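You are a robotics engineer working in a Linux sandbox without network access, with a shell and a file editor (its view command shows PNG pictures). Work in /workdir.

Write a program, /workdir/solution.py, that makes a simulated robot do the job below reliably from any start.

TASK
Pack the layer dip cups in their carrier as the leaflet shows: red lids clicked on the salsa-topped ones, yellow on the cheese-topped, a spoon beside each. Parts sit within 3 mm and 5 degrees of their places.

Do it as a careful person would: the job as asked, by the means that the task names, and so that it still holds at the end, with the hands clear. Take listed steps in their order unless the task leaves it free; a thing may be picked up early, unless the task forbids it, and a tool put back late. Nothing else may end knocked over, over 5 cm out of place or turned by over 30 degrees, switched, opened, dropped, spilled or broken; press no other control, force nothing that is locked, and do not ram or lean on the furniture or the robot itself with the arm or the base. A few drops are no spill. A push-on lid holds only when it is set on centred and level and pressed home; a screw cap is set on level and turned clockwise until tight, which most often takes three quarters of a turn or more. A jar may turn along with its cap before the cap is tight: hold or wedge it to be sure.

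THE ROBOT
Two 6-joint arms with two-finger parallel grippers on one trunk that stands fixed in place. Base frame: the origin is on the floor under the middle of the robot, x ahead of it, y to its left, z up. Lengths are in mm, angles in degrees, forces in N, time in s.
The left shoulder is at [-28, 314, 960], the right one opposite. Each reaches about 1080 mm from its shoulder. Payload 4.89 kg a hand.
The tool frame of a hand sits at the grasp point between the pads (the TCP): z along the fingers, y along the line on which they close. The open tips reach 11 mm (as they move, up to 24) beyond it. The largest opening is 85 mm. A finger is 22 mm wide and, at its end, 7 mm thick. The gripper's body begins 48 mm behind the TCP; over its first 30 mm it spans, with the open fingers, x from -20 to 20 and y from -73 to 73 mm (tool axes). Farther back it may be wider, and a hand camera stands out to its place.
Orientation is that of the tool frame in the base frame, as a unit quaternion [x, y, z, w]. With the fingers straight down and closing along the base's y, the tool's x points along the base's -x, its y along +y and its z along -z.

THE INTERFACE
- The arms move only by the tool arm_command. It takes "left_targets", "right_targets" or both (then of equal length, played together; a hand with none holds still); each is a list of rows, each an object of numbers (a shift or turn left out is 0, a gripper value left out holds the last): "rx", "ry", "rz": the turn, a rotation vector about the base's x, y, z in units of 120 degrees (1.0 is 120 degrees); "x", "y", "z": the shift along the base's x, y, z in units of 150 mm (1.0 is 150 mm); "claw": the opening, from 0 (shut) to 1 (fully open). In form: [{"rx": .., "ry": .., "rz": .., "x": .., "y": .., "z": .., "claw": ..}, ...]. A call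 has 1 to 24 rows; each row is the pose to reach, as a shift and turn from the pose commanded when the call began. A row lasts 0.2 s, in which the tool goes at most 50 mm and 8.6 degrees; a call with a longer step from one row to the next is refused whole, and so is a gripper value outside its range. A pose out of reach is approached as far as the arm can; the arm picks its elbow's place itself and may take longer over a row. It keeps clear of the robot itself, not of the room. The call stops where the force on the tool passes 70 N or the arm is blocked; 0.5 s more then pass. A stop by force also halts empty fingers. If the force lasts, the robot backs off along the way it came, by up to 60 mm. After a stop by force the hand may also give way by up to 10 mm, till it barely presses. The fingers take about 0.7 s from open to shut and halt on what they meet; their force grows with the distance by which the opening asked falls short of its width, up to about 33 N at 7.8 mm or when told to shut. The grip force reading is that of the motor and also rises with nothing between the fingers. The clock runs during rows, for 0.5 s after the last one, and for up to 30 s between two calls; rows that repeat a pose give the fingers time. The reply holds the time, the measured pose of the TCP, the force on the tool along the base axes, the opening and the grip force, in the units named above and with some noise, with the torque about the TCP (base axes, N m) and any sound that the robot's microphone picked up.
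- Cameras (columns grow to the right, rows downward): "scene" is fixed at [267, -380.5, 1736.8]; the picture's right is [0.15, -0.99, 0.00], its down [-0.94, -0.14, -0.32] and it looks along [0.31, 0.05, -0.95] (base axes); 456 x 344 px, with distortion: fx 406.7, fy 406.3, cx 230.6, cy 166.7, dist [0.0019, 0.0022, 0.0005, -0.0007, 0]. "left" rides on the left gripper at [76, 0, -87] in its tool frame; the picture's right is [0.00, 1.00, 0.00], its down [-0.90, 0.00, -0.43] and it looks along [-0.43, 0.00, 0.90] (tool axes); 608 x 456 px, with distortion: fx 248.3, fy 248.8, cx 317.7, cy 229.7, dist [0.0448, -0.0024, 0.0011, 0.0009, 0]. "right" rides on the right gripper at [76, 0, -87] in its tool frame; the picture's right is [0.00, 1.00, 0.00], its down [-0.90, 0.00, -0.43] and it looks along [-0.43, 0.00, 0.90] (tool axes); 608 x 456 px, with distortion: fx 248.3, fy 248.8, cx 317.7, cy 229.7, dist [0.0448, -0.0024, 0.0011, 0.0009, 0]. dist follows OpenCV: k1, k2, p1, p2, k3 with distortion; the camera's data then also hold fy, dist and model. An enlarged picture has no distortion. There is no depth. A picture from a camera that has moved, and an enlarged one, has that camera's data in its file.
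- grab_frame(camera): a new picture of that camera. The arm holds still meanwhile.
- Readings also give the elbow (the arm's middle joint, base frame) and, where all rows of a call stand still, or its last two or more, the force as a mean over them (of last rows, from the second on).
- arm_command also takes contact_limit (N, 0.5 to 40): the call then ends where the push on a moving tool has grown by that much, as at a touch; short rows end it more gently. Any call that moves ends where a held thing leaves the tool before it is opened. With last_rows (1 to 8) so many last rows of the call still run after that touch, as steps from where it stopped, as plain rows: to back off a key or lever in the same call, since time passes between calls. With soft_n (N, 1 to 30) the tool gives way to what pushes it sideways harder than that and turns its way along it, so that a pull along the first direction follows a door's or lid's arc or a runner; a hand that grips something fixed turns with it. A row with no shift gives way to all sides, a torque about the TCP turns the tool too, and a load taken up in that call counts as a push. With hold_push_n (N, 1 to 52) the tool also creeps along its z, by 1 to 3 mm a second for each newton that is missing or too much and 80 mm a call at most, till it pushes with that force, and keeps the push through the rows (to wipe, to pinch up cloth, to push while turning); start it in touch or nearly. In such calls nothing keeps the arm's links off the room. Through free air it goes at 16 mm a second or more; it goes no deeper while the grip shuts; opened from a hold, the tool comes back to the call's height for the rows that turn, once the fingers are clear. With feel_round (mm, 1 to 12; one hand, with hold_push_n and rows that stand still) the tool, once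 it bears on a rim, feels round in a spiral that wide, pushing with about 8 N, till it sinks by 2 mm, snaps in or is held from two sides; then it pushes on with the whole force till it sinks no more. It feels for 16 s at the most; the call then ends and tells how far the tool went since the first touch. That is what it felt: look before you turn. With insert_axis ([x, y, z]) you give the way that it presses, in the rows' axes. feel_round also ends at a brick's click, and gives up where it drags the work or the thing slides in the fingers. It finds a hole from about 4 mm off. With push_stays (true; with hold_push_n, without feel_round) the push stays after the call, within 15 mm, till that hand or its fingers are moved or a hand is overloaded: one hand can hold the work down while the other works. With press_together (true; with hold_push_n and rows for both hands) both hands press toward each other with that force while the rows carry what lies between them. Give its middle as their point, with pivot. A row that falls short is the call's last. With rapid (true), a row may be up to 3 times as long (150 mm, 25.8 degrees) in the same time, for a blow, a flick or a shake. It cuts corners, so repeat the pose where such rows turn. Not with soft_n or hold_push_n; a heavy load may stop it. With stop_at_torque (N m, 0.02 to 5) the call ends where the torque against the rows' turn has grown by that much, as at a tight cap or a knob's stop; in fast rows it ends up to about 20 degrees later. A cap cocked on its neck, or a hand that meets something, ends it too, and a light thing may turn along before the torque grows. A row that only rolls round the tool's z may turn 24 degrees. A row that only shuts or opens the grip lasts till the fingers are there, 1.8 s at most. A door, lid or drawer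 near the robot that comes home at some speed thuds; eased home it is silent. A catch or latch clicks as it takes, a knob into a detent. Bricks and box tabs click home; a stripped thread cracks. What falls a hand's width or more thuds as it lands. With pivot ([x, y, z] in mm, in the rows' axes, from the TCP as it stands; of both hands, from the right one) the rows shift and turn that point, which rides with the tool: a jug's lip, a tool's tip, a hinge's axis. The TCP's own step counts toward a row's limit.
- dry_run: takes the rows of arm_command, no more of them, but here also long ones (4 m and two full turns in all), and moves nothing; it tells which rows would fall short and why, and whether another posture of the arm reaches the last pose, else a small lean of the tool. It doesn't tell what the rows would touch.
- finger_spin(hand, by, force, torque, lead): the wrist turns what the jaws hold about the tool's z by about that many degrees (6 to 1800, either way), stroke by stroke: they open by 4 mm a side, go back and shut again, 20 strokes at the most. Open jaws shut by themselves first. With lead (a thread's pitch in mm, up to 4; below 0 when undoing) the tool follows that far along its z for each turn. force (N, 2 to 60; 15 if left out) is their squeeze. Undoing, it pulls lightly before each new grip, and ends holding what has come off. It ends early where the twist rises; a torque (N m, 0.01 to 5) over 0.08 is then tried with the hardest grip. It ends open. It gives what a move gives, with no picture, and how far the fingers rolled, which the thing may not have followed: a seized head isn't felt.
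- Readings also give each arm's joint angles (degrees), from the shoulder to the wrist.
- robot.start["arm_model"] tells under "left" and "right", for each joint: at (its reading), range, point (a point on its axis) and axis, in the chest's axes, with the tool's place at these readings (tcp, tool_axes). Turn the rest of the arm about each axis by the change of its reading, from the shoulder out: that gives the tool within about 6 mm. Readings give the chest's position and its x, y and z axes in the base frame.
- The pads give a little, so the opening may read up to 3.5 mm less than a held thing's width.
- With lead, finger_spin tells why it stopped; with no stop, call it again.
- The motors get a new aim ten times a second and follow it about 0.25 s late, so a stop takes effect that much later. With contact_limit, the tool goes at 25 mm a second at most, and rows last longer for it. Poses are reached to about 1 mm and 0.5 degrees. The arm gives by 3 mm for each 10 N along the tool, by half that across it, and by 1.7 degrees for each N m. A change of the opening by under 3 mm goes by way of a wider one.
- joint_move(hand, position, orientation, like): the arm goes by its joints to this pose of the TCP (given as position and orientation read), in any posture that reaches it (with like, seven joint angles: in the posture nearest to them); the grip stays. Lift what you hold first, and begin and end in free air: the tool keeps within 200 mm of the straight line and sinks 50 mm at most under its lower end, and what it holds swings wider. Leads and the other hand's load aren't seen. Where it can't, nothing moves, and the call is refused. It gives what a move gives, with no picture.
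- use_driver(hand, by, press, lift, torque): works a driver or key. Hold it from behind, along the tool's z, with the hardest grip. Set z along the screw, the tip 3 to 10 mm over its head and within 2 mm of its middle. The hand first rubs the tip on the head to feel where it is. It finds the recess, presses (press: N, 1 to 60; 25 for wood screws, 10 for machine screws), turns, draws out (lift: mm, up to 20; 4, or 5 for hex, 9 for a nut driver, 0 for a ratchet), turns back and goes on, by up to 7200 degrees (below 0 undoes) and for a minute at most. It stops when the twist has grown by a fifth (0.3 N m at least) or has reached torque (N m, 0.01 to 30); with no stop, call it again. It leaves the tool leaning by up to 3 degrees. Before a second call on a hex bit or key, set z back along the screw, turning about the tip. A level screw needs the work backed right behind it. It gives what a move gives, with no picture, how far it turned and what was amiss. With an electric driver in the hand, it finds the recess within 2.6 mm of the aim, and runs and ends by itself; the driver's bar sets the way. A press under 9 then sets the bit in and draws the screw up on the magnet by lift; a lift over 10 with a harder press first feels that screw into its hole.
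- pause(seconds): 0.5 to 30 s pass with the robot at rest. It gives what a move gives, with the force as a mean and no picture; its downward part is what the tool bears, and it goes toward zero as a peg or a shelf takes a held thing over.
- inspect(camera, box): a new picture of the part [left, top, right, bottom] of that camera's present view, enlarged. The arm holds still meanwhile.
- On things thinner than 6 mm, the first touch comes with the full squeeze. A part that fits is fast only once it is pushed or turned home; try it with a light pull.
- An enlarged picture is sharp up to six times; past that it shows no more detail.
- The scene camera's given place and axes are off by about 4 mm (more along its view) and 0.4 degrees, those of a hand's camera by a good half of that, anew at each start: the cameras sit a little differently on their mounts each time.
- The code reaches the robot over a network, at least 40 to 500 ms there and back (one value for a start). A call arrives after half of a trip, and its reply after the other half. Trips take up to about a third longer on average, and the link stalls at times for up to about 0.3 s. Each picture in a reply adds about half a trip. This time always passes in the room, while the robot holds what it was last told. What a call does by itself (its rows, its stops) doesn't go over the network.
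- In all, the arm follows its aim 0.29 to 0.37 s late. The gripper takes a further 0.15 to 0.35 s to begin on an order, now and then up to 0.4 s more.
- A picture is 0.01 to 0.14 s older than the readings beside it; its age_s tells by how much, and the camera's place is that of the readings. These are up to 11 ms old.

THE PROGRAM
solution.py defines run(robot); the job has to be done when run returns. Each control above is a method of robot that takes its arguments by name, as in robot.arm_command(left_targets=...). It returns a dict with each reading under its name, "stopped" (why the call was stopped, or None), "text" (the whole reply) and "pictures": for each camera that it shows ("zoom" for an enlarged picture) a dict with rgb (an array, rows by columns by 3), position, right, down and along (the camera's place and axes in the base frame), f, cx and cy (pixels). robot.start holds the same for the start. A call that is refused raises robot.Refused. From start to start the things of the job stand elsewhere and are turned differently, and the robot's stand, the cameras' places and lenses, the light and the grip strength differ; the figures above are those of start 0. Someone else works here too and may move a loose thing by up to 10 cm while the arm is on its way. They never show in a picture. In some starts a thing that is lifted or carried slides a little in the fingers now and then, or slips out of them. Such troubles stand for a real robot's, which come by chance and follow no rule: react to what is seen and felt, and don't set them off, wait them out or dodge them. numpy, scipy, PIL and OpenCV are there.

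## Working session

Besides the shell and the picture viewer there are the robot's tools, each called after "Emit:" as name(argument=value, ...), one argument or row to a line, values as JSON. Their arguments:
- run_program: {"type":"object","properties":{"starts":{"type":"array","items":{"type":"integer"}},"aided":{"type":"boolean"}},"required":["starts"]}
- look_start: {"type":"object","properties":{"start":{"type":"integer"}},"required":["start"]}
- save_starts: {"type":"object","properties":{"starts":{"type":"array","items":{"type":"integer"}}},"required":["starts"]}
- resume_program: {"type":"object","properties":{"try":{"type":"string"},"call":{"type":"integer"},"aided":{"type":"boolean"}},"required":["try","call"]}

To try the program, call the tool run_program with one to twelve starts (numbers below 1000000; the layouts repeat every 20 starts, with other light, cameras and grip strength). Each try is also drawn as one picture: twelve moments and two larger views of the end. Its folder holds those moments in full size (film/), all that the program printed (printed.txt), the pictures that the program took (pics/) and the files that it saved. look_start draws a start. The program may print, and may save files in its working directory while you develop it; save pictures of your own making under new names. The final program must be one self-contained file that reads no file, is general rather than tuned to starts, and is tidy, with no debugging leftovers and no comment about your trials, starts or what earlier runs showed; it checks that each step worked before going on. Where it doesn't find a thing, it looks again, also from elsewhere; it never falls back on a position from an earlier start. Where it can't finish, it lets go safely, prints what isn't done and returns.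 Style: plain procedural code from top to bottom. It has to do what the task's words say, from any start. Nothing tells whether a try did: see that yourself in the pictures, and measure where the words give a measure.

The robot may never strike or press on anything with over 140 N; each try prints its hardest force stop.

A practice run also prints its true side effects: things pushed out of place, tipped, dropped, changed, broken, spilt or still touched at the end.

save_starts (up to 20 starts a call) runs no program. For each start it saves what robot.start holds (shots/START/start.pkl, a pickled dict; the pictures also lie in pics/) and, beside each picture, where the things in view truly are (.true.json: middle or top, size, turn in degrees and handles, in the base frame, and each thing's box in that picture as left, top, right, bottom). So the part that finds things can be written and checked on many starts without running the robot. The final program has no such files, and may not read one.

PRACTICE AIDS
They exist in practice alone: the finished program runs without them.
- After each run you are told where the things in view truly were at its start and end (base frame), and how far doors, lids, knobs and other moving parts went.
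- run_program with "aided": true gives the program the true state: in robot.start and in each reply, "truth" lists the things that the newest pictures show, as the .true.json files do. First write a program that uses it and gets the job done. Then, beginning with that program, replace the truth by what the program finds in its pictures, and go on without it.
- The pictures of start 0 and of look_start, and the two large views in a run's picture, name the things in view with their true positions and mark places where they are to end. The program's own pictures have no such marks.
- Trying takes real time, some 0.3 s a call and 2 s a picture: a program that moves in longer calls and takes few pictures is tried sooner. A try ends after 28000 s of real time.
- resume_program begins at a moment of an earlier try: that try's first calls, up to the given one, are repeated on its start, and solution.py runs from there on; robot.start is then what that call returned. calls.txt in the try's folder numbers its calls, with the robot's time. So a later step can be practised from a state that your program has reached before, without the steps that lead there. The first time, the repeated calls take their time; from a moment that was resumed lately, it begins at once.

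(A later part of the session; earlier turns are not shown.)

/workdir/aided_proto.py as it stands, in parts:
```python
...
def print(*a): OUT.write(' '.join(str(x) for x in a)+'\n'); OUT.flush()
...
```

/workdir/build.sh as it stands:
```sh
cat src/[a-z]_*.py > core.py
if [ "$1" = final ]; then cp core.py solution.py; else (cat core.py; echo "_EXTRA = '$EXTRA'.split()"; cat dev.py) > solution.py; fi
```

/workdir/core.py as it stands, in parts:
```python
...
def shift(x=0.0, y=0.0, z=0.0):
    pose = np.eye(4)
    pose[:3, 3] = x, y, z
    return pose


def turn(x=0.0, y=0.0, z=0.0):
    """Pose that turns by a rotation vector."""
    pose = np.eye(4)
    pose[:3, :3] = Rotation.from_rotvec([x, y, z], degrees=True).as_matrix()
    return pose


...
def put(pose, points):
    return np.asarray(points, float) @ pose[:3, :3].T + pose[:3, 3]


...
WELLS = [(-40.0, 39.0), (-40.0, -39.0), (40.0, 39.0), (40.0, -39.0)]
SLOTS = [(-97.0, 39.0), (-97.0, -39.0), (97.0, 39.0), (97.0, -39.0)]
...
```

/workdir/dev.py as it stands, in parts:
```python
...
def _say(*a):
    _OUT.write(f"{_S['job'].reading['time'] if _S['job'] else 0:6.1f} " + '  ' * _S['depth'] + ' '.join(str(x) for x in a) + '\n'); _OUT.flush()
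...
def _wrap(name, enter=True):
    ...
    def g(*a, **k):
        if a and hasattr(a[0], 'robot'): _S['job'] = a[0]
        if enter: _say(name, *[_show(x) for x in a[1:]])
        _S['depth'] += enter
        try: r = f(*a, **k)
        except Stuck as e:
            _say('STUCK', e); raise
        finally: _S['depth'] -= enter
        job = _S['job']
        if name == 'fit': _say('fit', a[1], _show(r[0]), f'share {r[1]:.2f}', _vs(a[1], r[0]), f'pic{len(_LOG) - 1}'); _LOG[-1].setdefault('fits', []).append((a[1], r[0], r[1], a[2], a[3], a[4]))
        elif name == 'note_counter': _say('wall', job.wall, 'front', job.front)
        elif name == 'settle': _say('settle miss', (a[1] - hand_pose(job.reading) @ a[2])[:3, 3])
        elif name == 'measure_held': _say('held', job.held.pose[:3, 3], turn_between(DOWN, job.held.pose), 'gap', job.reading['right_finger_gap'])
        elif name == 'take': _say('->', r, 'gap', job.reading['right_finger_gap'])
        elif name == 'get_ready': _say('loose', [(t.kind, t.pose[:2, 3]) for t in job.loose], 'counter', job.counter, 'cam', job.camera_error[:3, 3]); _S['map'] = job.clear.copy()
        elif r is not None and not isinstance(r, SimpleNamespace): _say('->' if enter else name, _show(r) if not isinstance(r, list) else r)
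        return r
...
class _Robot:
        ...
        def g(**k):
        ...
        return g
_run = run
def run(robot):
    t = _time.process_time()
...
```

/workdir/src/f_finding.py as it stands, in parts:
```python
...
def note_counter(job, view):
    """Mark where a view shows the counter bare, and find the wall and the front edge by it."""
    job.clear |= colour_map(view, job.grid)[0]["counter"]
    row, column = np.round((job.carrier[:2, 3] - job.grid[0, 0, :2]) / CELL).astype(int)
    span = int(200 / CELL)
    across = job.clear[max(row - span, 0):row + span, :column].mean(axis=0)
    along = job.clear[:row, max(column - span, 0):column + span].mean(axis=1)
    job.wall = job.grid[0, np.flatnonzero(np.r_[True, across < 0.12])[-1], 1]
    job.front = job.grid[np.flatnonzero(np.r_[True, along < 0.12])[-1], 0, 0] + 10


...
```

View /workdir/m.png

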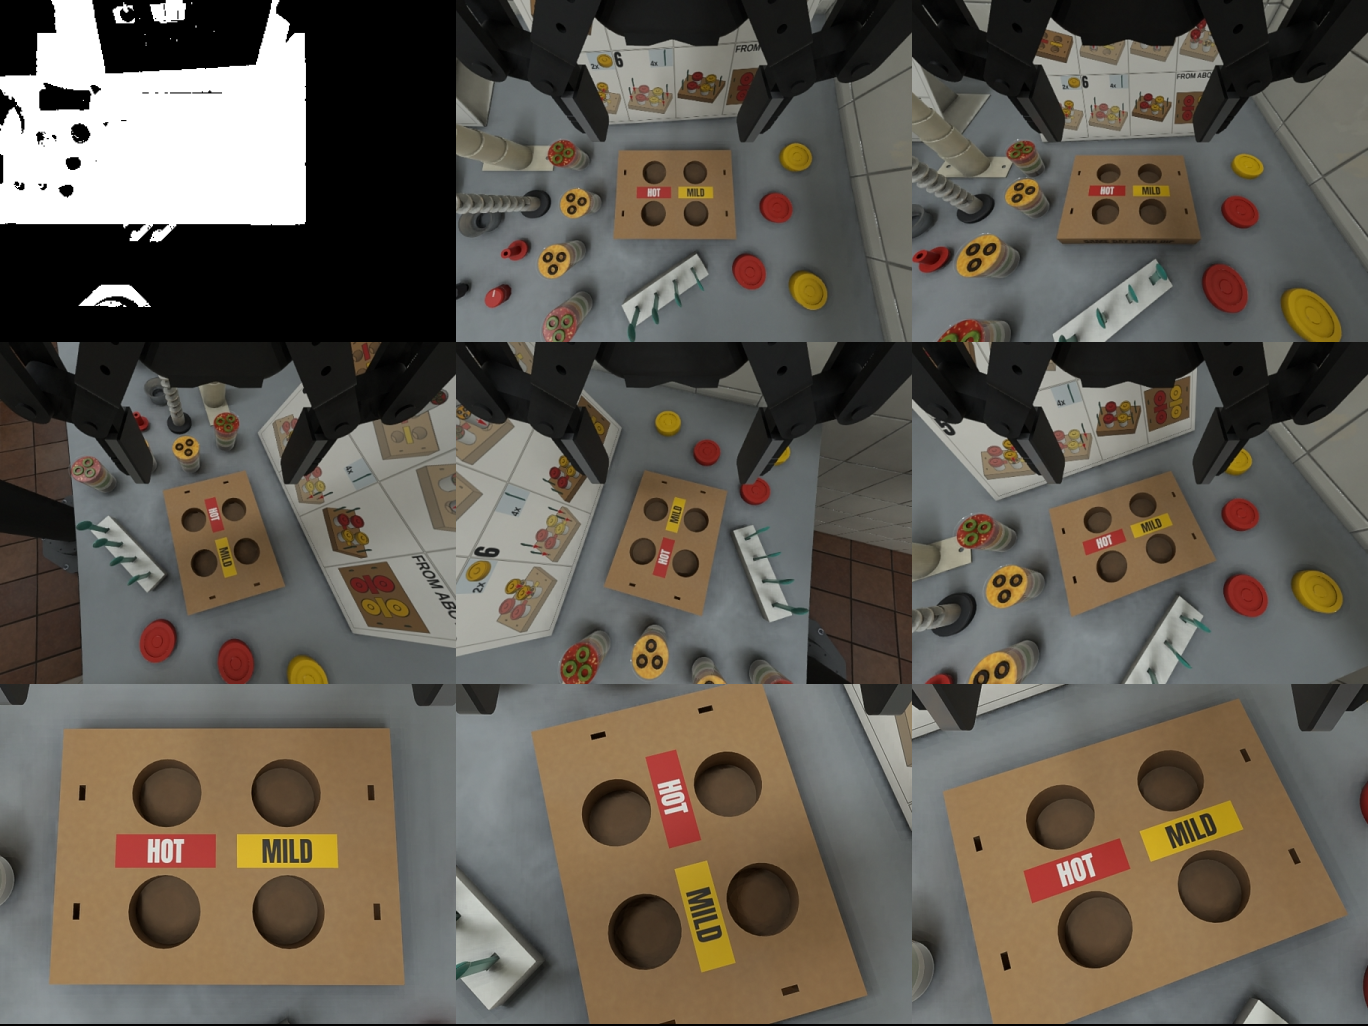

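```bash
cd /workdir && python - <<'E'
p='src/f_finding.py'; s=open(p).read()
s=s.replace("job.front = job.grid[np.flatnonzero(np.r_[True, along < 0.12])[-1], 0, 0] + 10","job.front = job.grid[np.argmax(along > 0.6), 0, 0] + 10")
open(p,'w').write(s)
p='dev.py'; s=open(p).read()
s=s.replace("    finally:\n        _say('cpu'","    finally:\n        _check(robot)\n        _say('cpu'")
s=s.replace("_run = run\n",'''def _check(robot):
    T = robot.grab_frame(camera='right').get('truth')
    if not T: return
    c = [t for t in T if t['name'] == 'cup carrier']
    if not c: _say('CHECK no carrier'); return
    C = shift(*c[0]['centre']) @ turn(z=c[0]['yaw']); worst = 0; bad = []; tl = 0
    want = [('hot dip cup' if x < 0 else 'mild dip cup', x, y, 22) for x, y in WELLS] + [('red cup lid' if x < 0 else 'yellow cup lid', x, y, 55) for x, y in WELLS] + [('tasting spoon', x, y, 37) for x, y in SLOTS]
    for n, x, y, z in want:
        ts = [t for t in T if t['name'] == n]; g = put(C, (x, y, z))
        if not ts: bad.append((n, 'unseen')); continue
        t = min(ts, key=lambda t: norm(g - t['centre'])); d = norm(g - t['centre']); worst = max(worst, d); tl = max(tl, t['tilt'])
        dy = abs((t['yaw'] - c[0]['yaw'] + 180) % 360 - 180) if 'spoon' in n else 0
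        if d > 3 or t['tilt'] > 4 or dy > 4 or abs(g[2] - t['centre'][2]) > 1.1: bad.append((n, x, y, t['centre'] - g, t['tilt'], dy))
    _say('CHECK', 'BAD' if bad else 'ok', f'worst {worst:.1f} tilt {tl}', bad); print('CHECK', 'BAD' if bad else 'ok', f'worst {worst:.1f} tilt {tl}', bad)
_run = run
''')
open(p,'w').write(s)
E
sh build.sh
```

```text
(no output)
```

Emit:
run_program(
  starts=[1,2,7,8,9,13,15,19],
  aided=true,
)

```text
start 1: the program ran to its end; ended at 574 s after 371 calls; force stops 0; side effects: none; picture: runs/012_start1/film.png
truly, at the start (base frame, mm): cup carrier middle [755.0, -301.0, 756.0], turned -90.0 degrees; hot dip cup middle [805.0, -99.0, 774.0], turned -99.0 degrees; tasting spoon middle [543.0, -201.0, 793.0], turned -87.0 degrees; hot dip cup middle [486.0, -19.0, 774.0], turned 4.0 degrees; tasting spoon middle [545.0, -239.0, 793.0], turned -87.0 degrees; mild dip cup middle [717.0, -130.0, 774.0], turned -20.0 degrees; tasting spoon middle [548.0, -277.0, 793.0], turned -87.0 degrees; mild dip cup middle [554.0, -93.0, 774.0], turned 5.0 degrees; tasting spoon middle [550.0, -315.0, 793.0], turned -87.0 degrees; red cup lid middle [634.0, -556.0, 747.0], turned 86.0 degrees; red cup lid middle [684.0, -475.0, 747.0], turned -104.0 degrees; yellow cup lid middle [571.0, -404.0, 747.0], turned -8.0 degrees; yellow cup lid middle [854.0, -546.0, 747.0], turned 123.0 degrees; auger middle [715.0, -5.0, 839.0], turned -90.0 degrees; heat knob middle [555.0, 30.0, 749.0], turned -90.0 degrees; auger bearing middle [630.0, 10.0, 757.0], turned -90.0 degrees
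truly, at the end (base frame, mm): cup carrier middle [755.0, -299.0, 756.0], turned -89.0 degrees; hot dip cup middle [715.0, -258.0, 778.0], turned -114.0 degrees; tasting spoon middle [715.0, -203.0, 793.0], turned -89.0 degrees; hot dip cup middle [792.0, -258.0, 778.0], turned -26.0 degrees; tasting spoon middle [794.0, -396.0, 793.0], turned -89.0 degrees; mild dip cup middle [716.0, -339.0, 778.0], turned -4.0 degrees; tasting spoon middle [716.0, -396.0, 793.0], turned -90.0 degrees; mild dip cup middle [793.0, -338.0, 778.0], turned -70.0 degrees; tasting spoon middle [550.0, -314.0, 793.0], turned -87.0 degrees; red cup lid middle [792.0, -258.0, 811.0], turned 132.0 degrees; red cup lid middle [715.0, -258.0, 811.0], turned -104.0 degrees; yellow cup lid middle [793.0, -338.0, 811.0], turned -173.0 degrees; yellow cup lid middle [716.0, -339.0, 811.0], turned 63.0 degrees; small fountain tier middle [551.0, 355.0, 755.0], turned -90.0 degrees; thumb nut middle [565.0, 160.0, 751.0], turned -90.0 degrees
Not done: a spoon is not in its place, as it is out of reach.
CHECK BAD worst 77.3 tilt 2 [('tasting spoon', -97.0, 39.0, array([-77.3,  -1.7,   0. ]), 2, 0.0)]

start 2: the program ran to its end; ended at 735 s after 394 calls; force stops 0; side effects: none; picture: runs/012_start2/film.png
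truly, at the start (base frame, mm): cup carrier middle [766.0, -367.0, 756.0], turned -88.0 degrees; hot dip cup middle [806.0, -131.0, 774.0], turned -110.0 degrees; tasting spoon middle [610.0, -244.0, 793.0], turned -94.0 degrees; hot dip cup middle [524.0, -172.0, 774.0], turned 24.0 degrees; tasting spoon middle [607.0, -281.0, 793.0], turned -94.0 degrees; mild dip cup middle [713.0, -168.0, 774.0], turned 6.0 degrees; tasting spoon middle [604.0, -319.0, 793.0], turned -94.0 degrees; mild dip cup middle [613.0, -149.0, 774.0], turned -101.0 degrees; tasting spoon middle [601.0, -357.0, 793.0], turned -94.0 degrees; red cup lid middle [718.0, -559.0, 747.0], turned 36.0 degrees; red cup lid middle [546.0, -435.0, 747.0], turned 133.0 degrees; yellow cup lid middle [592.0, -544.0, 747.0], turned -178.0 degrees; yellow cup lid middle [853.0, -573.0, 747.0], turned -135.0 degrees; auger middle [715.0, -55.0, 839.0], turned -90.0 degrees; heat knob middle [555.0, -20.0, 749.0], turned -90.0 degrees; thumb nut middle [565.0, 48.0, 751.0], turned -90.0 degrees
truly, at the end (base frame, mm): cup carrier middle [766.0, -366.0, 756.0], turned -88.0 degrees; hot dip cup middle [726.0, -327.0, 778.0], turned -153.0 degrees; tasting spoon middle [802.0, -269.0, 793.0], turned -88.0 degrees; hot dip cup middle [804.0, -325.0, 778.0], turned 25.0 degrees; tasting spoon middle [723.0, -269.0, 793.0], turned -88.0 degrees; mild dip cup middle [728.0, -407.0, 778.0], turned 22.0 degrees; tasting spoon middle [807.0, -463.0, 793.0], turned -88.0 degrees; mild dip cup middle [806.0, -405.0, 778.0], turned -85.0 degrees; tasting spoon middle [730.0, -466.0, 793.0], turned -88.0 degrees; red cup lid middle [726.0, -327.0, 811.0], turned 8.0 degrees; red cup lid middle [804.0, -325.0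, 811.0], turned 149.0 degrees; yellow cup lid middle [728.0, -407.0, 811.0], turned -161.0 degrees; yellow cup lid middle [806.0, -405.0, 811.0], turned -162.0 degrees; small fountain tier middle [551.0, 305.0, 755.0], turned -90.0 degrees; medium fountain tier middle [620.0, 417.0, 756.0], turned -90.0 degrees; auger middle [715.0, -55.0, 839.0], turned -90.0 degrees
CHECK ok worst 2.0 tilt 2 []

start 7: the program ran to its end; ended at 722 s after 478 calls; force stops 0; side effects: none; picture: runs/012_start7/film.png
truly, at the start (base frame, mm): cup carrier middle [568.0, -343.0, 756.0], turned -90.0 degrees; hot dip cup middle [643.0, -124.0, 774.0], turned -86.0 degrees; tasting spoon middle [429.0, -280.0, 793.0], turned -81.0 degrees; hot dip cup middle [388.0, -166.0, 774.0], turned -23.0 degrees; tasting spoon middle [434.0, -317.0, 793.0], turned -81.0 degrees; mild dip cup middle [564.0, -170.0, 774.0], turned -9.0 degrees; tasting spoon middle [440.0, -355.0, 793.0], turned -81.0 degrees; mild dip cup middle [474.0, -144.0, 774.0], turned 82.0 degrees; tasting spoon middle [446.0, -392.0, 793.0], turned -81.0 degrees; red cup lid middle [553.0, -602.0, 747.0], turned 126.0 degrees; red cup lid middle [422.0, -498.0, 747.0], turned -3.0 degrees; yellow cup lid middle [391.0, -611.0, 747.0], turned -28.0 degrees; yellow cup lid middle [776.0, -500.0, 747.0], turned -15.0 degrees; auger middle [565.0, -55.0, 839.0], turned -90.0 degrees; fountain tower middle [660.0, -10.0, 824.0], turned -90.0 degrees; fountain crown middle [535.0, 30.0, 753.0], turned -90.0 degrees
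truly, at the end (base frame, mm): cup carrier middle [567.0, -341.0, 756.0], turned -91.0 degrees; hot dip cup middle [528.0, -301.0, 778.0], turned -66.0 degrees; tasting spoon middle [607.0, -243.0, 793.0], turned -91.0 degrees; hot dip cup middle [384.0, -165.0, 774.0], turned -17.0 degrees; tasting spoon middle [529.0, -245.0, 793.0], turned -91.0 degrees; mild dip cup middle [527.0, -381.0, 778.0], turned 4.0 degrees; tasting spoon middle [605.0, -438.0, 793.0], turned -91.0 degrees; mild dip cup middle [607.0, -382.0, 778.0], turned 81.0 degrees; tasting spoon middle [527.0, -439.0, 793.0], turned -91.0 degrees; red cup lid middle [528.0, -301.0, 811.0], turned 93.0 degrees; red cup lid middle [422.0, -498.0, 747.0], turned -3.0 degrees; yellow cup lid middle [607.0, -382.0, 811.0], turned 32.0 degrees; yellow cup lid middle [527.0, -381.0, 811.0], turned -46.0 degrees; small fountain tier middle [401.0, 305.0, 755.0], turned -90.0 degrees; medium fountain tier middle [470.0, 417.0, 756.0], turned -90.0 degrees; fountain base middle [553.0, 195.0, 789.0], turned -90.0 degrees
Not done: a salsa cup is not in its place, as it would not go in.
Not done: a red lid has no cup to go on.
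CHECK BAD worst 78.7 tilt 3 [('hot dip cup', -40.0, 39.0, array([-78.7,   0.7,   0. ]), 0, 0), ('red cup lid', -40.0, 39.0, array([-78.7,   0.7,   0. ]), 0, 0)]

start 8: the program ran to its end; ended at 570 s after 363 calls; force stops 0; side effects: none; picture: runs/012_start8/film.png
truly, at the start (base frame, mm): cup carrier middle [615.0, -305.0, 756.0], turned 2.0 degrees; hot dip cup middle [705.0, -134.0, 774.0], turned -108.0 degrees; tasting spoon middle [423.0, -283.0, 793.0], turned -73.0 degrees; hot dip cup middle [450.0, -150.0, 774.0], turned 83.0 degrees; tasting spoon middle [434.0, -320.0, 793.0], turned -73.0 degrees; mild dip cup middle [627.0, -151.0, 774.0], turned 11.0 degrees; tasting spoon middle [445.0, -356.0, 793.0], turned -73.0 degrees; mild dip cup middle [537.0, -167.0, 774.0], turned 73.0 degrees; tasting spoon middle [457.0, -392.0, 793.0], turned -73.0 degrees; red cup lid middle [533.0, -550.0, 747.0], turned -84.0 degrees; red cup lid middle [649.0, -461.0, 747.0], turned 117.0 degrees; yellow cup lid middle [522.0, -466.0, 747.0], turned -180.0 degrees; yellow cup lid middle [646.0, -577.0, 747.0], turned 109.0 degrees; auger middle [615.0, -55.0, 839.0], turned -90.0 degrees; auger bearing middle [530.0, -40.0, 757.0], turned -90.0 degrees; fountain tower middle [710.0, -10.0, 824.0], turned -90.0 degrees
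truly, at the end (base frame, mm): cup carrier middle [615.0, -305.0, 756.0], turned 2.0 degrees; hot dip cup middle [577.0, -346.0, 778.0], turned -106.0 degrees; tasting spoon middle [518.0, -270.0, 793.0], turned 2.0 degrees; hot dip cup middle [575.0, -268.0, 778.0], turned 85.0 degrees; tasting spoon middle [518.0, -347.0, 793.0], turned 2.0 degrees; mild dip cup middle [656.0, -342.0, 778.0], turned 27.0 degrees; tasting spoon middle [711.0, -263.0, 793.0], turned 2.0 degrees; mild dip cup middle [654.0, -266.0, 778.0], turned 75.0 degrees; tasting spoon middle [715.0, -342.0, 793.0], turned 2.0 degrees; red cup lid middle [575.0, -268.0, 811.0], turned -82.0 degrees; red cup lid middle [577.0, -346.0, 811.0], turned 134.0 degrees; yellow cup lid middle [654.0, -266.0, 811.0], turned -163.0 degrees; yellow cup lid middle [656.0, -342.0, 811.0], turned 111.0 degrees; small fountain tier middle [451.0, 305.0, 755.0], turned -90.0 degrees; medium fountain tier middle [520.0, 417.0, 756.0], turned -90.0 degrees; auger middle [615.0, -55.0, 839.0], turned -90.0 degrees
CHECK ok worst 2.2 tilt 3 []

start 9: the program ran to its end; ended at 709 s after 368 calls; force stops 0; side effects: none; picture: runs/012_start9/film.png
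truly, at the start (base frame, mm): cup carrier middle [635.0, -335.0, 756.0], turned -90.0 degrees; hot dip cup middle [694.0, -135.0, 774.0], turned -88.0 degrees; tasting spoon middle [486.0, -299.0, 793.0], turned -94.0 degrees; hot dip cup middle [455.0, -83.0, 774.0], turned -176.0 degrees; tasting spoon middle [483.0, -337.0, 793.0], turned -94.0 degrees; mild dip cup middle [617.0, -137.0, 774.0], turned 22.0 degrees; tasting spoon middle [481.0, -375.0, 793.0], turned -94.0 degrees; mild dip cup middle [453.0, -186.0, 774.0], turned 62.0 degrees; tasting spoon middle [478.0, -413.0, 793.0], turned -94.0 degrees; red cup lid middle [734.0, -614.0, 747.0], turned 47.0 degrees; red cup lid middle [520.0, -602.0, 747.0], turned -89.0 degrees; yellow cup lid middle [509.0, -508.0, 747.0], turned -150.0 degrees; yellow cup lid middle [620.0, -546.0, 747.0], turned 38.0 degrees; auger middle [615.0, -55.0, 839.0], turned -90.0 degrees; auger bearing middle [530.0, -40.0, 757.0], turned -90.0 degrees; fountain tower middle [710.0, -10.0, 824.0], turned -90.0 degrees
truly, at the end (base frame, mm): cup carrier middle [635.0, -335.0, 756.0], turned -90.0 degrees; hot dip cup middle [596.0, -295.0, 778.0], turned -103.0 degrees; tasting spoon middle [673.0, -239.0, 793.0], turned -90.0 degrees; hot dip cup middle [674.0, -296.0, 778.0], turned 139.0 degrees; tasting spoon middle [596.0, -240.0, 793.0], turned -90.0 degrees; mild dip cup middle [596.0, -375.0, 778.0], turned -8.0 degrees; tasting spoon middle [674.0, -433.0, 793.0], turned -90.0 degrees; mild dip cup middle [673.0, -375.0, 778.0], turned 76.0 degrees; tasting spoon middle [596.0, -433.0, 793.0], turned -90.0 degrees; red cup lid middle [596.0, -295.0, 811.0], turned 2.0 degrees; red cup lid middle [674.0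, -296.0, 811.0], turned -104.0 degrees; yellow cup lid middle [673.0, -375.0, 811.0], turned -135.0 degrees; yellow cup lid middle [596.0, -375.0, 811.0], turned 38.0 degrees; small fountain tier middle [451.0, 305.0, 755.0], turned -90.0 degrees; medium fountain tier middle [520.0, 417.0, 756.0], turned -90.0 degrees; auger middle [615.0, -55.0, 839.0], turned -90.0 degrees
CHECK ok worst 2.0 tilt 2 []

start 13: the program ran to its end; ended at 505 s after 340 calls; force stops 0; side effects: none; picture: runs/012_start13/film.png
truly, at the start (base frame, mm): cup carrier middle [601.0, -225.0, 756.0], turned -91.0 degrees; hot dip cup middle [699.0, -62.0, 774.0], turned -99.0 degrees; tasting spoon middle [402.0, -140.0, 793.0], turned -109.0 degrees; hot dip cup middle [375.0, -6.0, 774.0], turned 113.0 degrees; tasting spoon middle [390.0, -176.0, 793.0], turned -109.0 degrees; mild dip cup middle [586.0, -49.0, 774.0], turned -13.0 degrees; tasting spoon middle [378.0, -212.0, 793.0], turned -109.0 degrees; mild dip cup middle [484.0, -25.0, 774.0], turned 66.0 degrees; tasting spoon middle [365.0, -248.0, 793.0], turned -109.0 degrees; red cup lid middle [570.0, -410.0, 747.0], turned -154.0 degrees; red cup lid middle [423.0, -347.0, 747.0], turned -87.0 degrees; yellow cup lid middle [464.0, -507.0, 747.0], turned 91.0 degrees; yellow cup lid middle [675.0, -442.0, 747.0], turned -65.0 degrees; auger middle [565.0, 45.0, 839.0], turned -90.0 degrees; fountain tower middle [660.0, 90.0, 824.0], turned -90.0 degrees; auger rest middle [565.0, 45.0, 754.0], turned -90.0 degrees
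truly, at the end (base frame, mm): cup carrier middle [600.0, -226.0, 756.0], turned -91.0 degrees; hot dip cup middle [562.0, -186.0, 778.0], turned -85.0 degrees; tasting spoon middle [402.0, -140.0, 793.0], turned -109.0 degrees; hot dip cup middle [640.0, -188.0, 778.0], turned 109.0 degrees; tasting spoon middle [390.0, -176.0, 793.0], turned -109.0 degrees; mild dip cup middle [561.0, -266.0, 778.0], turned -30.0 degrees; tasting spoon middle [378.0, -212.0, 793.0], turned -109.0 degrees; mild dip cup middle [638.0, -268.0, 778.0], turned 66.0 degrees; tasting spoon middle [365.0, -248.0, 793.0], turned -109.0 degrees; red cup lid middle [640.0, -188.0, 811.0], turned -155.0 degrees; red cup lid middle [562.0, -186.0, 811.0], turned -73.0 degrees; yellow cup lid middle [561.0, -266.0, 811.0], turned 59.0 degrees; yellow cup lid middle [638.0, -268.0, 811.0], turned -80.0 degrees; small fountain tier middle [401.0, 405.0, 755.0], turned -90.0 degrees; fountain base middle [552.0, 295.0, 789.0], turned -90.0 degrees; thumb nut middle [415.0, 210.0, 751.0], turned -90.0 degrees
Not done: a spoon is not in its place, as no spoon is left in the rack.
Not done: a spoon is not in its place, as no spoon is left in the rack.
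Not done: a spoon is not in its place, as no spoon is left in the rack.
Not done: a spoon is not in its place, as no spoon is left in the rack.
CHECK BAD worst 282.3 tilt 3 [('tasting spoon', -97.0, 39.0, array([-238.7,  -10.3,    0. ]), 3, 18.0), ('tasting spoon', -97.0, -39.0, array([-160.7,  -11.7,    0. ]), 3, 18.0), ('tasting spoon', 97.0, 39.0, array([-259.3,  111.7,    0. ]), 3, 18.0), ('tasting spoon', 97.0, -39.0, array([-194.3,   74.3,    0. ]), 3, 18.0)]

start 15: the program ran to its end; ended at 635 s after 549 calls; force stops 0; side effects: none; picture: runs/012_start15/film.png
truly, at the start (base frame, mm): cup carrier middle [736.0, -254.0, 756.0], turned -89.0 degrees; hot dip cup middle [807.0, -71.0, 774.0], turned -121.0 degrees; tasting spoon middle [551.0, -189.0, 793.0], turned -79.0 degrees; hot dip cup middle [544.0, -70.0, 774.0], turned 151.0 degrees; tasting spoon middle [559.0, -227.0, 793.0], turned -79.0 degrees; mild dip cup middle [707.0, -53.0, 774.0], turned 9.0 degrees; tasting spoon middle [566.0, -264.0, 793.0], turned -79.0 degrees; mild dip cup middle [627.0, -50.0, 774.0], turned 10.0 degrees; tasting spoon middle [573.0, -301.0, 793.0], turned -79.0 degrees; red cup lid middle [687.0, -422.0, 747.0], turned -99.0 degrees; red cup lid middle [680.0, -523.0, 747.0], turned 113.0 degrees; yellow cup lid middle [561.0, -413.0, 747.0], turned -26.0 degrees; yellow cup lid middle [791.0, -427.0, 747.0], turned -97.0 degrees; auger middle [715.0, 45.0, 839.0], turned -90.0 degrees; heat knob middle [555.0, 80.0, 749.0], turned -90.0 degrees; auger bearing middle [630.0, 60.0, 757.0], turned -90.0 degrees
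truly, at the end (base frame, mm): cup carrier middle [736.0, -253.0, 756.0], turned -89.0 degrees; hot dip cup middle [774.0, -212.0, 778.0], turned -119.0 degrees; tasting spoon middle [773.0, -157.0, 793.0], turned -89.0 degrees; hot dip cup middle [489.0, -44.0, 763.0], turned 95.0 degrees; tasting spoon middle [696.0, -155.0, 793.0], turned -89.0 degrees; mild dip cup middle [776.0, -292.0, 778.0], turned 24.0 degrees; tasting spoon middle [777.0, -350.0, 793.0], turned -89.0 degrees; mild dip cup middle [698.0, -294.0, 778.0], turned 11.0 degrees; tasting spoon middle [573.0, -299.0, 793.0], turned -78.0 degrees; red cup lid middle [774.0, -212.0, 811.0], turned -126.0 degrees; red cup lid middle [680.0, -523.0, 747.0], turned 113.0 degrees; yellow cup lid middle [698.0, -294.0, 811.0], turned -60.0 degrees; yellow cup lid middle [776.0, -292.0, 811.0], turned -141.0 degrees; small fountain tier middle [551.0, 405.0, 755.0], turned -90.0 degrees; thumb nut middle [565.0, 210.0, 751.0], turned -90.0 degrees; spoon rest middle [562.0, -242.0, 752.0], turned -79.0 degrees
Not done: a salsa cup is not in its place, as no salsa cup is to be seen.
Not done: a red lid has no cup to go on.
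Not done: a spoon is not in its place, as it is out of reach.
CHECK BAD worst 78.3 tilt 3 [('hot dip cup', -40.0, -39.0, array([77.7,  1.7,  0. ]), 0, 0), ('red cup lid', -40.0, -39.0, array([77.7,  1.7,  0. ]), 0, 0), ('tasting spoon', 97.0, -39.0, array([78.3,  0.7,  0. ]), 0, 0.0)]

start 19: the program ran to its end; ended at 609 s after 471 calls; force stops 0; side effects: none; picture: runs/012_start19/film.png
truly, at the start (base frame, mm): cup carrier middle [462.0, -249.0, 756.0], turned -104.0 degrees; hot dip cup middle [574.0, -50.0, 774.0], turned -87.0 degrees; tasting spoon middle [281.0, -143.0, 793.0], turned -101.0 degrees; hot dip cup middle [280.0, -9.0, 774.0], turned -32.0 degrees; tasting spoon middle [274.0, -181.0, 793.0], turned -101.0 degrees; mild dip cup middle [470.0, -53.0, 774.0], turned 41.0 degrees; tasting spoon middle [266.0, -218.0, 793.0], turned -101.0 degrees; mild dip cup middle [369.0, -35.0, 774.0], turned 68.0 degrees; tasting spoon middle [259.0, -255.0, 793.0], turned -101.0 degrees; red cup lid middle [466.0, -427.0, 747.0], turned 87.0 degrees; red cup lid middle [354.0, -449.0, 747.0], turned -111.0 degrees; yellow cup lid middle [229.0, -364.0, 747.0], turned 10.0 degrees; yellow cup lid middle [490.0, -505.0, 747.0], turned 174.0 degrees; auger middle [465.0, 45.0, 839.0], turned -90.0 degrees; fountain tower middle [560.0, 90.0, 824.0], turned -90.0 degrees; auger rest middle [465.0, 45.0, 754.0], turned -90.0 degrees
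truly, at the end (base frame, mm): cup carrier middle [462.0, -250.0, 756.0], turned -103.0 degrees; hot dip cup middle [433.0, -202.0, 778.0], turned -131.0 degrees; tasting spoon middle [522.0, -166.0, 793.0], turned -103.0 degrees; hot dip cup middle [509.0, -220.0, 778.0], turned -106.0 degrees; tasting spoon middle [446.0, -147.0, 793.0], turned -103.0 degrees; mild dip cup middle [415.0, -280.0, 778.0], turned 27.0 degrees; tasting spoon middle [477.0, -355.0, 793.0], turned -103.0 degrees; mild dip cup middle [490.0, -298.0, 778.0], turned 24.0 degrees; tasting spoon middle [401.0, -336.0, 793.0], turned -104.0 degrees; red cup lid middle [433.0, -202.0, 811.0], turned 59.0 degrees; red cup lid middle [509.0, -220.0, 811.0], turned -125.0 degrees; yellow cup lid middle [490.0, -298.0, 811.0], turned 13.0 degrees; yellow cup lid middle [415.0, -280.0, 811.0], turned 130.0 degrees; fountain base middle [453.0, 295.0, 789.0], turned -90.0 degrees; small fountain tier middle [301.0, 405.0, 755.0], turned -90.0 degrees; thumb nut middle [315.0, 210.0, 751.0], turned -90.0 degrees
CHECK ok worst 2.1 tilt 2 []
```

```bash
cd /workdir; for s in 1 2 7 8 9 13 15 19; do grep -E "^ *[0-9.]+ +wall" runs/012_start$s/out.txt | tail -1; done; echo; sed -n '/pack salsa cup <\[-40.  39/,/pack salsa cup <\[-40. -39/p' runs/012_start7/out.txt | cut -c1-150 | head -70
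```

```text
  27.5     wall -643.0 front 468.0
 207.4       wall -697.0 front 471.0
  26.5     wall -697.0 front 327.0
  29.2     wall -691.0 front 375.0
  40.5     wall -694.0 front 369.0
  33.9     wall -598.0 front 318.0
 204.4       wall -592.0 front 468.0
  28.8     wall -598.0 front 225.0

  26.5 pack salsa cup <[-40.  39. -28.] h0 l0.0>
  26.5   fetch_round salsa cup
  26.5     choose <[ 389.9 -167.1  799. ] h30 l0.0>
  26.5     close_in salsa cup <[ 389.9 -167.1  799. ] h30 l0.0> 70
  31.5       fit salsa cup <[ 388.6 -165.2  740.4] h-0 l0.0> share 0.85 err [0.6 0.8 0.4] truetilt 0 pic19
  32.8       settle miss [-0.5 -1.8  0.4]
  40.9       fit salsa cup <[ 388.4 -165.3  740.4] h0 l0.0> share 0.86 err [0.4 0.7 0.4] truetilt 0 pic20
  42.1       settle miss [-0.1  0.4  0.5]
  42.1     -> True
  42.1     take salsa cup <[ 388.4 -165.3  740.4] h30 l0.0>
  45.9     -> True gap 50.7
  45.9   -> True
  45.9   seat_cup <[-40.  39. -28.] h0 l0.0>
  45.9     choose <[ 607.3 -302.2  803.4] h30 l0.2>
  51.2     fit carrier <[ 568.  -342.3  772.4] h-90 l0.0> share 1.00 err [0.  0.7 0.4] truetilt 0 dyaw 0 pic21
  56.1     fit salsa cup <[ 607.6 -304.2  786.8] h30 l0.8> share 0.56 err [ 1.1 -2.4  3.8] truetilt 5 pic22
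  56.1     held [ 0.9 -0.7 69.4] [ 0.1 -0.7 -0. ] gap 51.1
  59.2     settle miss [-0.4  0.   0.1]
  59.2     NOTE stopped in row 4 (right hand): the force on the tool changed by as much as was asked; the commanded pose now lies on the row's line, a
  60.5     lower 30.50
  60.5   -> False
  62.1   seat_cup <[-40.  39. -28.] h0 l0.0>
  62.1     choose <[ 608.3 -300.9  813.8] h30 l0.8>
  65.1     fit carrier <[ 568.  -342.2  772.4] h-90 l0.0> share 1.00 err [0.  0.8 0.4] truetilt 0 dyaw 0 pic23
  69.7     fit salsa cup <[ 607.6 -302.   795.1] h30 l1.0> share 0.43 err [ 3.2 -1.8 -0.9] truetilt 5 pic24
  69.7     held [ 0.9 -0.7 69.4] [ 0.1 -0.7 -0. ] gap 51.1
  74.3     settle miss [-0.5 -0.1 -0.3]
  74.3     NOTE stopped in row 5 (right hand): the force on the tool changed by as much as was asked; the commanded pose now lies on the row's line, a
  75.8     lower 30.31
  75.8   -> False
  77.3   seat_cup <[-40.  39. -28.] h0 l0.0>
  77.3     choose <[ 608.3 -300.8  813.8] h30 l0.8>
  80.4     fit carrier <[ 568.  -342.   772.4] h-90 l0.0> share 1.00 err [-0.   1.   0.4] truetilt 0 dyaw 0 pic25
  85.0     fit salsa cup <[ 605.9 -304.5  796.4] h30 l1.8> share 0.44 err [ 0.8 -2.8  1.4] truetilt 5 pic26
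  85.0     held [ 0.9 -0.7 69.4] [ 0.1 -0.7 -0. ] gap 51.1
  87.5     settle miss [-0.1 -0.5 -0.2]
  87.5     NOTE stopped in row 5 (right hand): the force on the tool changed by as much as was asked; the commanded pose now lies on the row's line, a
  89.0     lower 30.71
  89.0   -> False
  90.5   seat_cup <[-40.  39. -28.] h0 l0.0>
  90.5     choose <[ 608.3 -300.6  813.8] h30 l0.8>
  93.7     fit carrier <[ 568.2 -342.2  772.4] h-90 l0.0> share 1.00 err [0.2 0.8 0.4] truetilt 0 dyaw 0 pic27
  98.2     fit salsa cup <[ 605.7 -303.7  797. ] h30 l1.9> share 0.47 err [ 1.6 -2.   1. ] truetilt 5 pic28
  98.2     held [ 0.9 -0.7 69.4] [ 0.1 -0.7 -0. ] gap 51.1
 103.0     settle miss [-0.2 -0.   0.3]
 103.0     NOTE stopped in row 4 (right hand): the force on the tool changed by as much as was asked; the commanded pose now lies on the row's line, a
 104.4     lower 30.31
 104.4   -> False
 105.9   seat_cup <[-40.  39. -28.] h0 l0.0>
 105.9     choose <[ 608.5 -300.8  813.8] h30 l0.8>
 109.0     fit carrier <[ 568.  -342.2  772.4] h-90 l0.0> share 1.00 err [0.  0.8 0.4] truetilt 0 dyaw 0 pic29
 113.5     fit salsa cup <[ 606.2 -303.6  794.7] h30 l1.7> share 0.46 err [ 1.1 -2.1  1.7] truetilt 5 pic30
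 113.5     held [ 0.9 -0.7 69.4] [ 0.1 -0.7 -0. ] gap 51.1
 121.5     settle miss [0.5 0.  0.1]
 121.5     NOTE stopped in row 5 (right hand): the force on the tool changed by as much as was asked; the commanded pose now lies on the row's line, a
 123.0     lower 29.91
 123.0   -> False
 124.5   seat_cup <[-40.  39. -28.] h0 l0.0>
 124.5     choose <[ 608.3 -300.8  813.8] h30 l0.8>
 127.7     fit carrier <[ 568.4 -342.1  772.4] h-90 l0.0> share 1.00 err [0.4 0.9 0.4] truetilt 0 dyaw 0 pic31
 132.2     fit salsa cup <[ 607.5 -301.5  793.1] h30 l1.1> share 0.46 err [ 3.1 -1.2 -0.9] truetilt 5 pic32
 132.2     held [ 0.9 -0.7 69.4] [ 0.1 -0.7 -0. ] gap 50.9
 140.2     settle miss [ 0.4 -0.   0.4]
 140.2     NOTE stopped in row 4 (right hand): the force on the tool changed by as much as was asked; the commanded pose now lies on the row's line, a
 141.7     lower 30.50
 141.7   -> False
 143.2   put_back
 159.2     NOTE stopped in row 3 (right hand): the force on the tool changed by as much as was asked; the commanded pose now lies on the row's line, a
 164.7 pack salsa cup <[-40. -39. -28.] h0 l0.0>
```

```bash
cd /workdir && sed -n '/pack salsa cup <\[-40. -39/,/pack cheese cup <\[ 40.  39/p' runs/012_start15/out.txt | cut -c1-150 | grep -v "fit .* lid\|fit rack\|fit cheese\|wall" | head -50; echo; grep -A6 "pack spoon" runs/012_start13/out.txt | head -8 | cut -c1-150; echo; grep -A24 "pack spoon" runs/012_start1/out.txt | head -26 | cut -c1-150
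```

```text
  89.2 pack salsa cup <[-40. -39. -28.] h0 l0.0>
  89.2   fetch_round salsa cup
  89.2     survey <[ 345. -290. 1290.] h0 l9.0>
  94.6       fit salsa cup <[692.7 -60.3 740.3] h-0 l0.0> share 0.25 err [-81.3 152.7  -3.7] truetilt 0 pic30
  94.6     survey <[ 560. -250. 1200.] h0 l15.0>
  98.9       fit salsa cup <[483.  -55.  740.3] h0 l0.0> share 0.31 err [ -6.  -11.   11.3] truetilt 85 pic35
  98.9     survey <[ 480.  -80. 1220.] h-25 l5.0>
 103.0       fit salsa cup <[457.6 -31.5 740.3] h-0 l0.0> share 0.13 err [-31.4  12.5  11.3] truetilt 85 pic42
 103.0     survey <[ 680. -200. 1180.] h60 l20.0>
 108.4       fit salsa cup <[480.  -64.  740.3] h-0 l0.0> share 0.13 err [ -9.  -20.   11.3] truetilt 85 pic49
 108.4       fit salsa cup <[488.2 -49.1 740.3] h-0 l0.0> share 0.21 err [-0.8 -5.1 11.3] truetilt 85 pic51
 108.4     STUCK no salsa cup is to be seen
 108.4   fetch_round salsa cup
 108.4     survey <[ 345. -290. 1290.] h0 l9.0>
 113.8     survey <[ 560. -250. 1200.] h0 l15.0>
 118.2       fit salsa cup <[482.4 -55.3 740.3] h-0 l0.0> share 0.23 err [ -6.6 -11.3  11.3] truetilt 85 pic63
 118.2     survey <[ 480.  -80. 1220.] h-25 l5.0>
 122.2       fit salsa cup <[460.9 -34.4 740.3] h-0 l0.0> share 0.08 err [-28.1   9.6  11.3] truetilt 85 pic70
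 122.2     survey <[ 680. -200. 1180.] h60 l20.0>
 127.9       fit salsa cup <[488.9 -49.8 740.3] h-0 l0.0> share 0.20 err [-0.1 -5.8 11.3] truetilt 85 pic79
 127.9     STUCK no salsa cup is to be seen
 127.9   fetch_round salsa cup
 127.9     survey <[ 345. -290. 1290.] h0 l9.0>
 133.2       fit salsa cup <[692.8 -60.3 740.3] h0 l0.0> share 0.29 err [-81.2 152.7  -3.7] truetilt 0 pic86
 133.2     survey <[ 560. -250. 1200.] h0 l15.0>
 137.9     survey <[ 480.  -80. 1220.] h-25 l5.0>
 141.8       fit salsa cup <[460.2 -31.8 740.3] h-0 l0.0> share 0.14 err [-28.8  12.2  11.3] truetilt 85 pic98
 141.8     survey <[ 680. -200. 1180.] h60 l20.0>
 147.5       fit salsa cup <[475.2 -59.5 740.3] h-0 l0.0> share 0.14 err [-13.8 -15.5  11.3] truetilt 85 pic105
 147.5       fit salsa cup <[478.8 -56.2 740.3] h0 l0.0> share 0.13 err [-10.2 -12.2  11.3] truetilt 85 pic107
 147.5     STUCK no salsa cup is to be seen
 147.5   fetch_round salsa cup
 147.5     survey <[ 345. -290. 1290.] h0 l9.0>
 152.7     survey <[ 560. -250. 1200.] h0 l15.0>
 157.0     survey <[ 480.  -80. 1220.] h-25 l5.0>
 161.1       fit salsa cup <[455.9 -35.  740.3] h0 l0.0> share 0.17 err [-33.1   9.   11.3] truetilt 85 pic126
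 161.1     survey <[ 680. -200. 1180.] h60 l20.0>
 166.6       fit salsa cup <[475.6 -59.5 740.3] h0 l0.0> share 0.08 err [-13.4 -15.5  11.3] truetilt 85 pic133
 166.6       fit salsa cup <[488.1 -49.3 740.3] h-0 l0.0> share 0.16 err [-0.9 -5.3 11.3] truetilt 85 pic135
 166.6     STUCK no salsa cup is to be seen
 166.6   fetch_round salsa cup
 166.6     survey <[ 345. -290. 1290.] h0 l9.0>
 171.7     survey <[ 560. -250. 1200.] h0 l15.0>
 176.3       fit salsa cup <[482.6 -55.3 740.3] h-0 l0.0> share 0.23 err [ -6.4 -11.3  11.3] truetilt 85 pic147
 176.3     survey <[ 480.  -80. 1220.] h-25 l5.0>
 180.3       fit salsa cup <[457.5 -34.2 740.3] h0 l0.0> share 0.16 err [-31.5   9.8  11.3] truetilt 85 pic154
 180.3     survey <[ 680. -200. 1180.] h60 l20.0>
 185.8       fit salsa cup <[475.7 -59.7 740.3] h-0 l0.0> share 0.14 err [-13.3 -15.7  11.3] truetilt 85 pic161
 185.8       fit salsa cup <[488.6 -49.9 740.3] h-0 l0.0> share 0.16 err [-0.4 -5.9 11.3] truetilt 85 pic163
 185.8     STUCK no salsa cup is to be seen

 433.0 pack spoon <[-97.  39. -28.] h0 l0.0>
 433.0   fetch_spoon
 433.0     choose <[ 379.8 -205.9  863.2] h-19 l0.0>
 438.1     fit rack <[ 379.4 -207.3  763.2] h-109 l0.0> share 0.67 err [ -5.6 -15.3  -0.8] truetilt 0 dyaw 0 pic67
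 438.1     spoons_in []
 438.1     STUCK no spoon is left in the rack
 438.1   fetch_spoon
--

 384.4 pack spoon <[-97.  39. -28.] h0 l0.0>
 384.4   fetch_spoon
 384.4     choose <[ 545.7 -294.3  864. ] h3 l0.0>
 388.4     fit rack <[ 547.8 -293.3  763.8] h-87 l0.0> share 0.60 err [  1.8 -37.3  -0.2] truetilt 0 dyaw 0 pic59
 388.4     spoons_in [-57.0, -19.0, 19.0]
 388.4     choose <[ 544.7 -236.4  831.8] h3 l35.0>
 388.4     close_in rack <[ 544.7 -236.4  831.8] h3 l35.0> 22
 392.4       fit rack <[ 547.8 -293.3  763.8] h-87 l0.0> share 0.61 err [  1.8 -37.3  -0.2] truetilt 0 dyaw 0 pic60
 393.7       settle miss [ 0.2 -0.8 -0.2]
 400.4       fit rack <[ 547.6 -293.3  763.8] h-87 l0.0> share 0.64 err [  1.6 -37.3  -0.2] truetilt 0 dyaw 0 pic61
 401.7       settle miss [-0.1 -0.3 -0.1]
 401.7     -> True
 401.7     fit spoon <[ 544.5 -236.   743.8] h-87 l3.0> share 0.54 err [-0.3  0.5 -0.3] truetilt 3 dyaw 0 pic62
 401.7     fit spoon <[ 544.5 -235.8  743.8] h93 l4.3> share 0.36 err [ 0.3 -0.4 -0.3] truetilt 3 dyaw 180 pic62
 401.7     take spoon <[ 544.6 -236.4  743.8] h-87 l0.0>
 405.5     -> True gap 3.3
 405.5   -> True
 405.5   seat_spoon <[-97.  39. -28.] h0 l0.0>
 405.5     STUCK it is out of reach
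 405.5     STUCK it is out of reach
 405.5   seat_spoon <[-97.  39. -28.] h0 l0.0>
 405.5     STUCK it is out of reach
 405.5     STUCK it is out of reach
 405.5   seat_spoon <[-97.  39. -28.] h0 l0.0>
 405.5     STUCK it is out of reach
--
```

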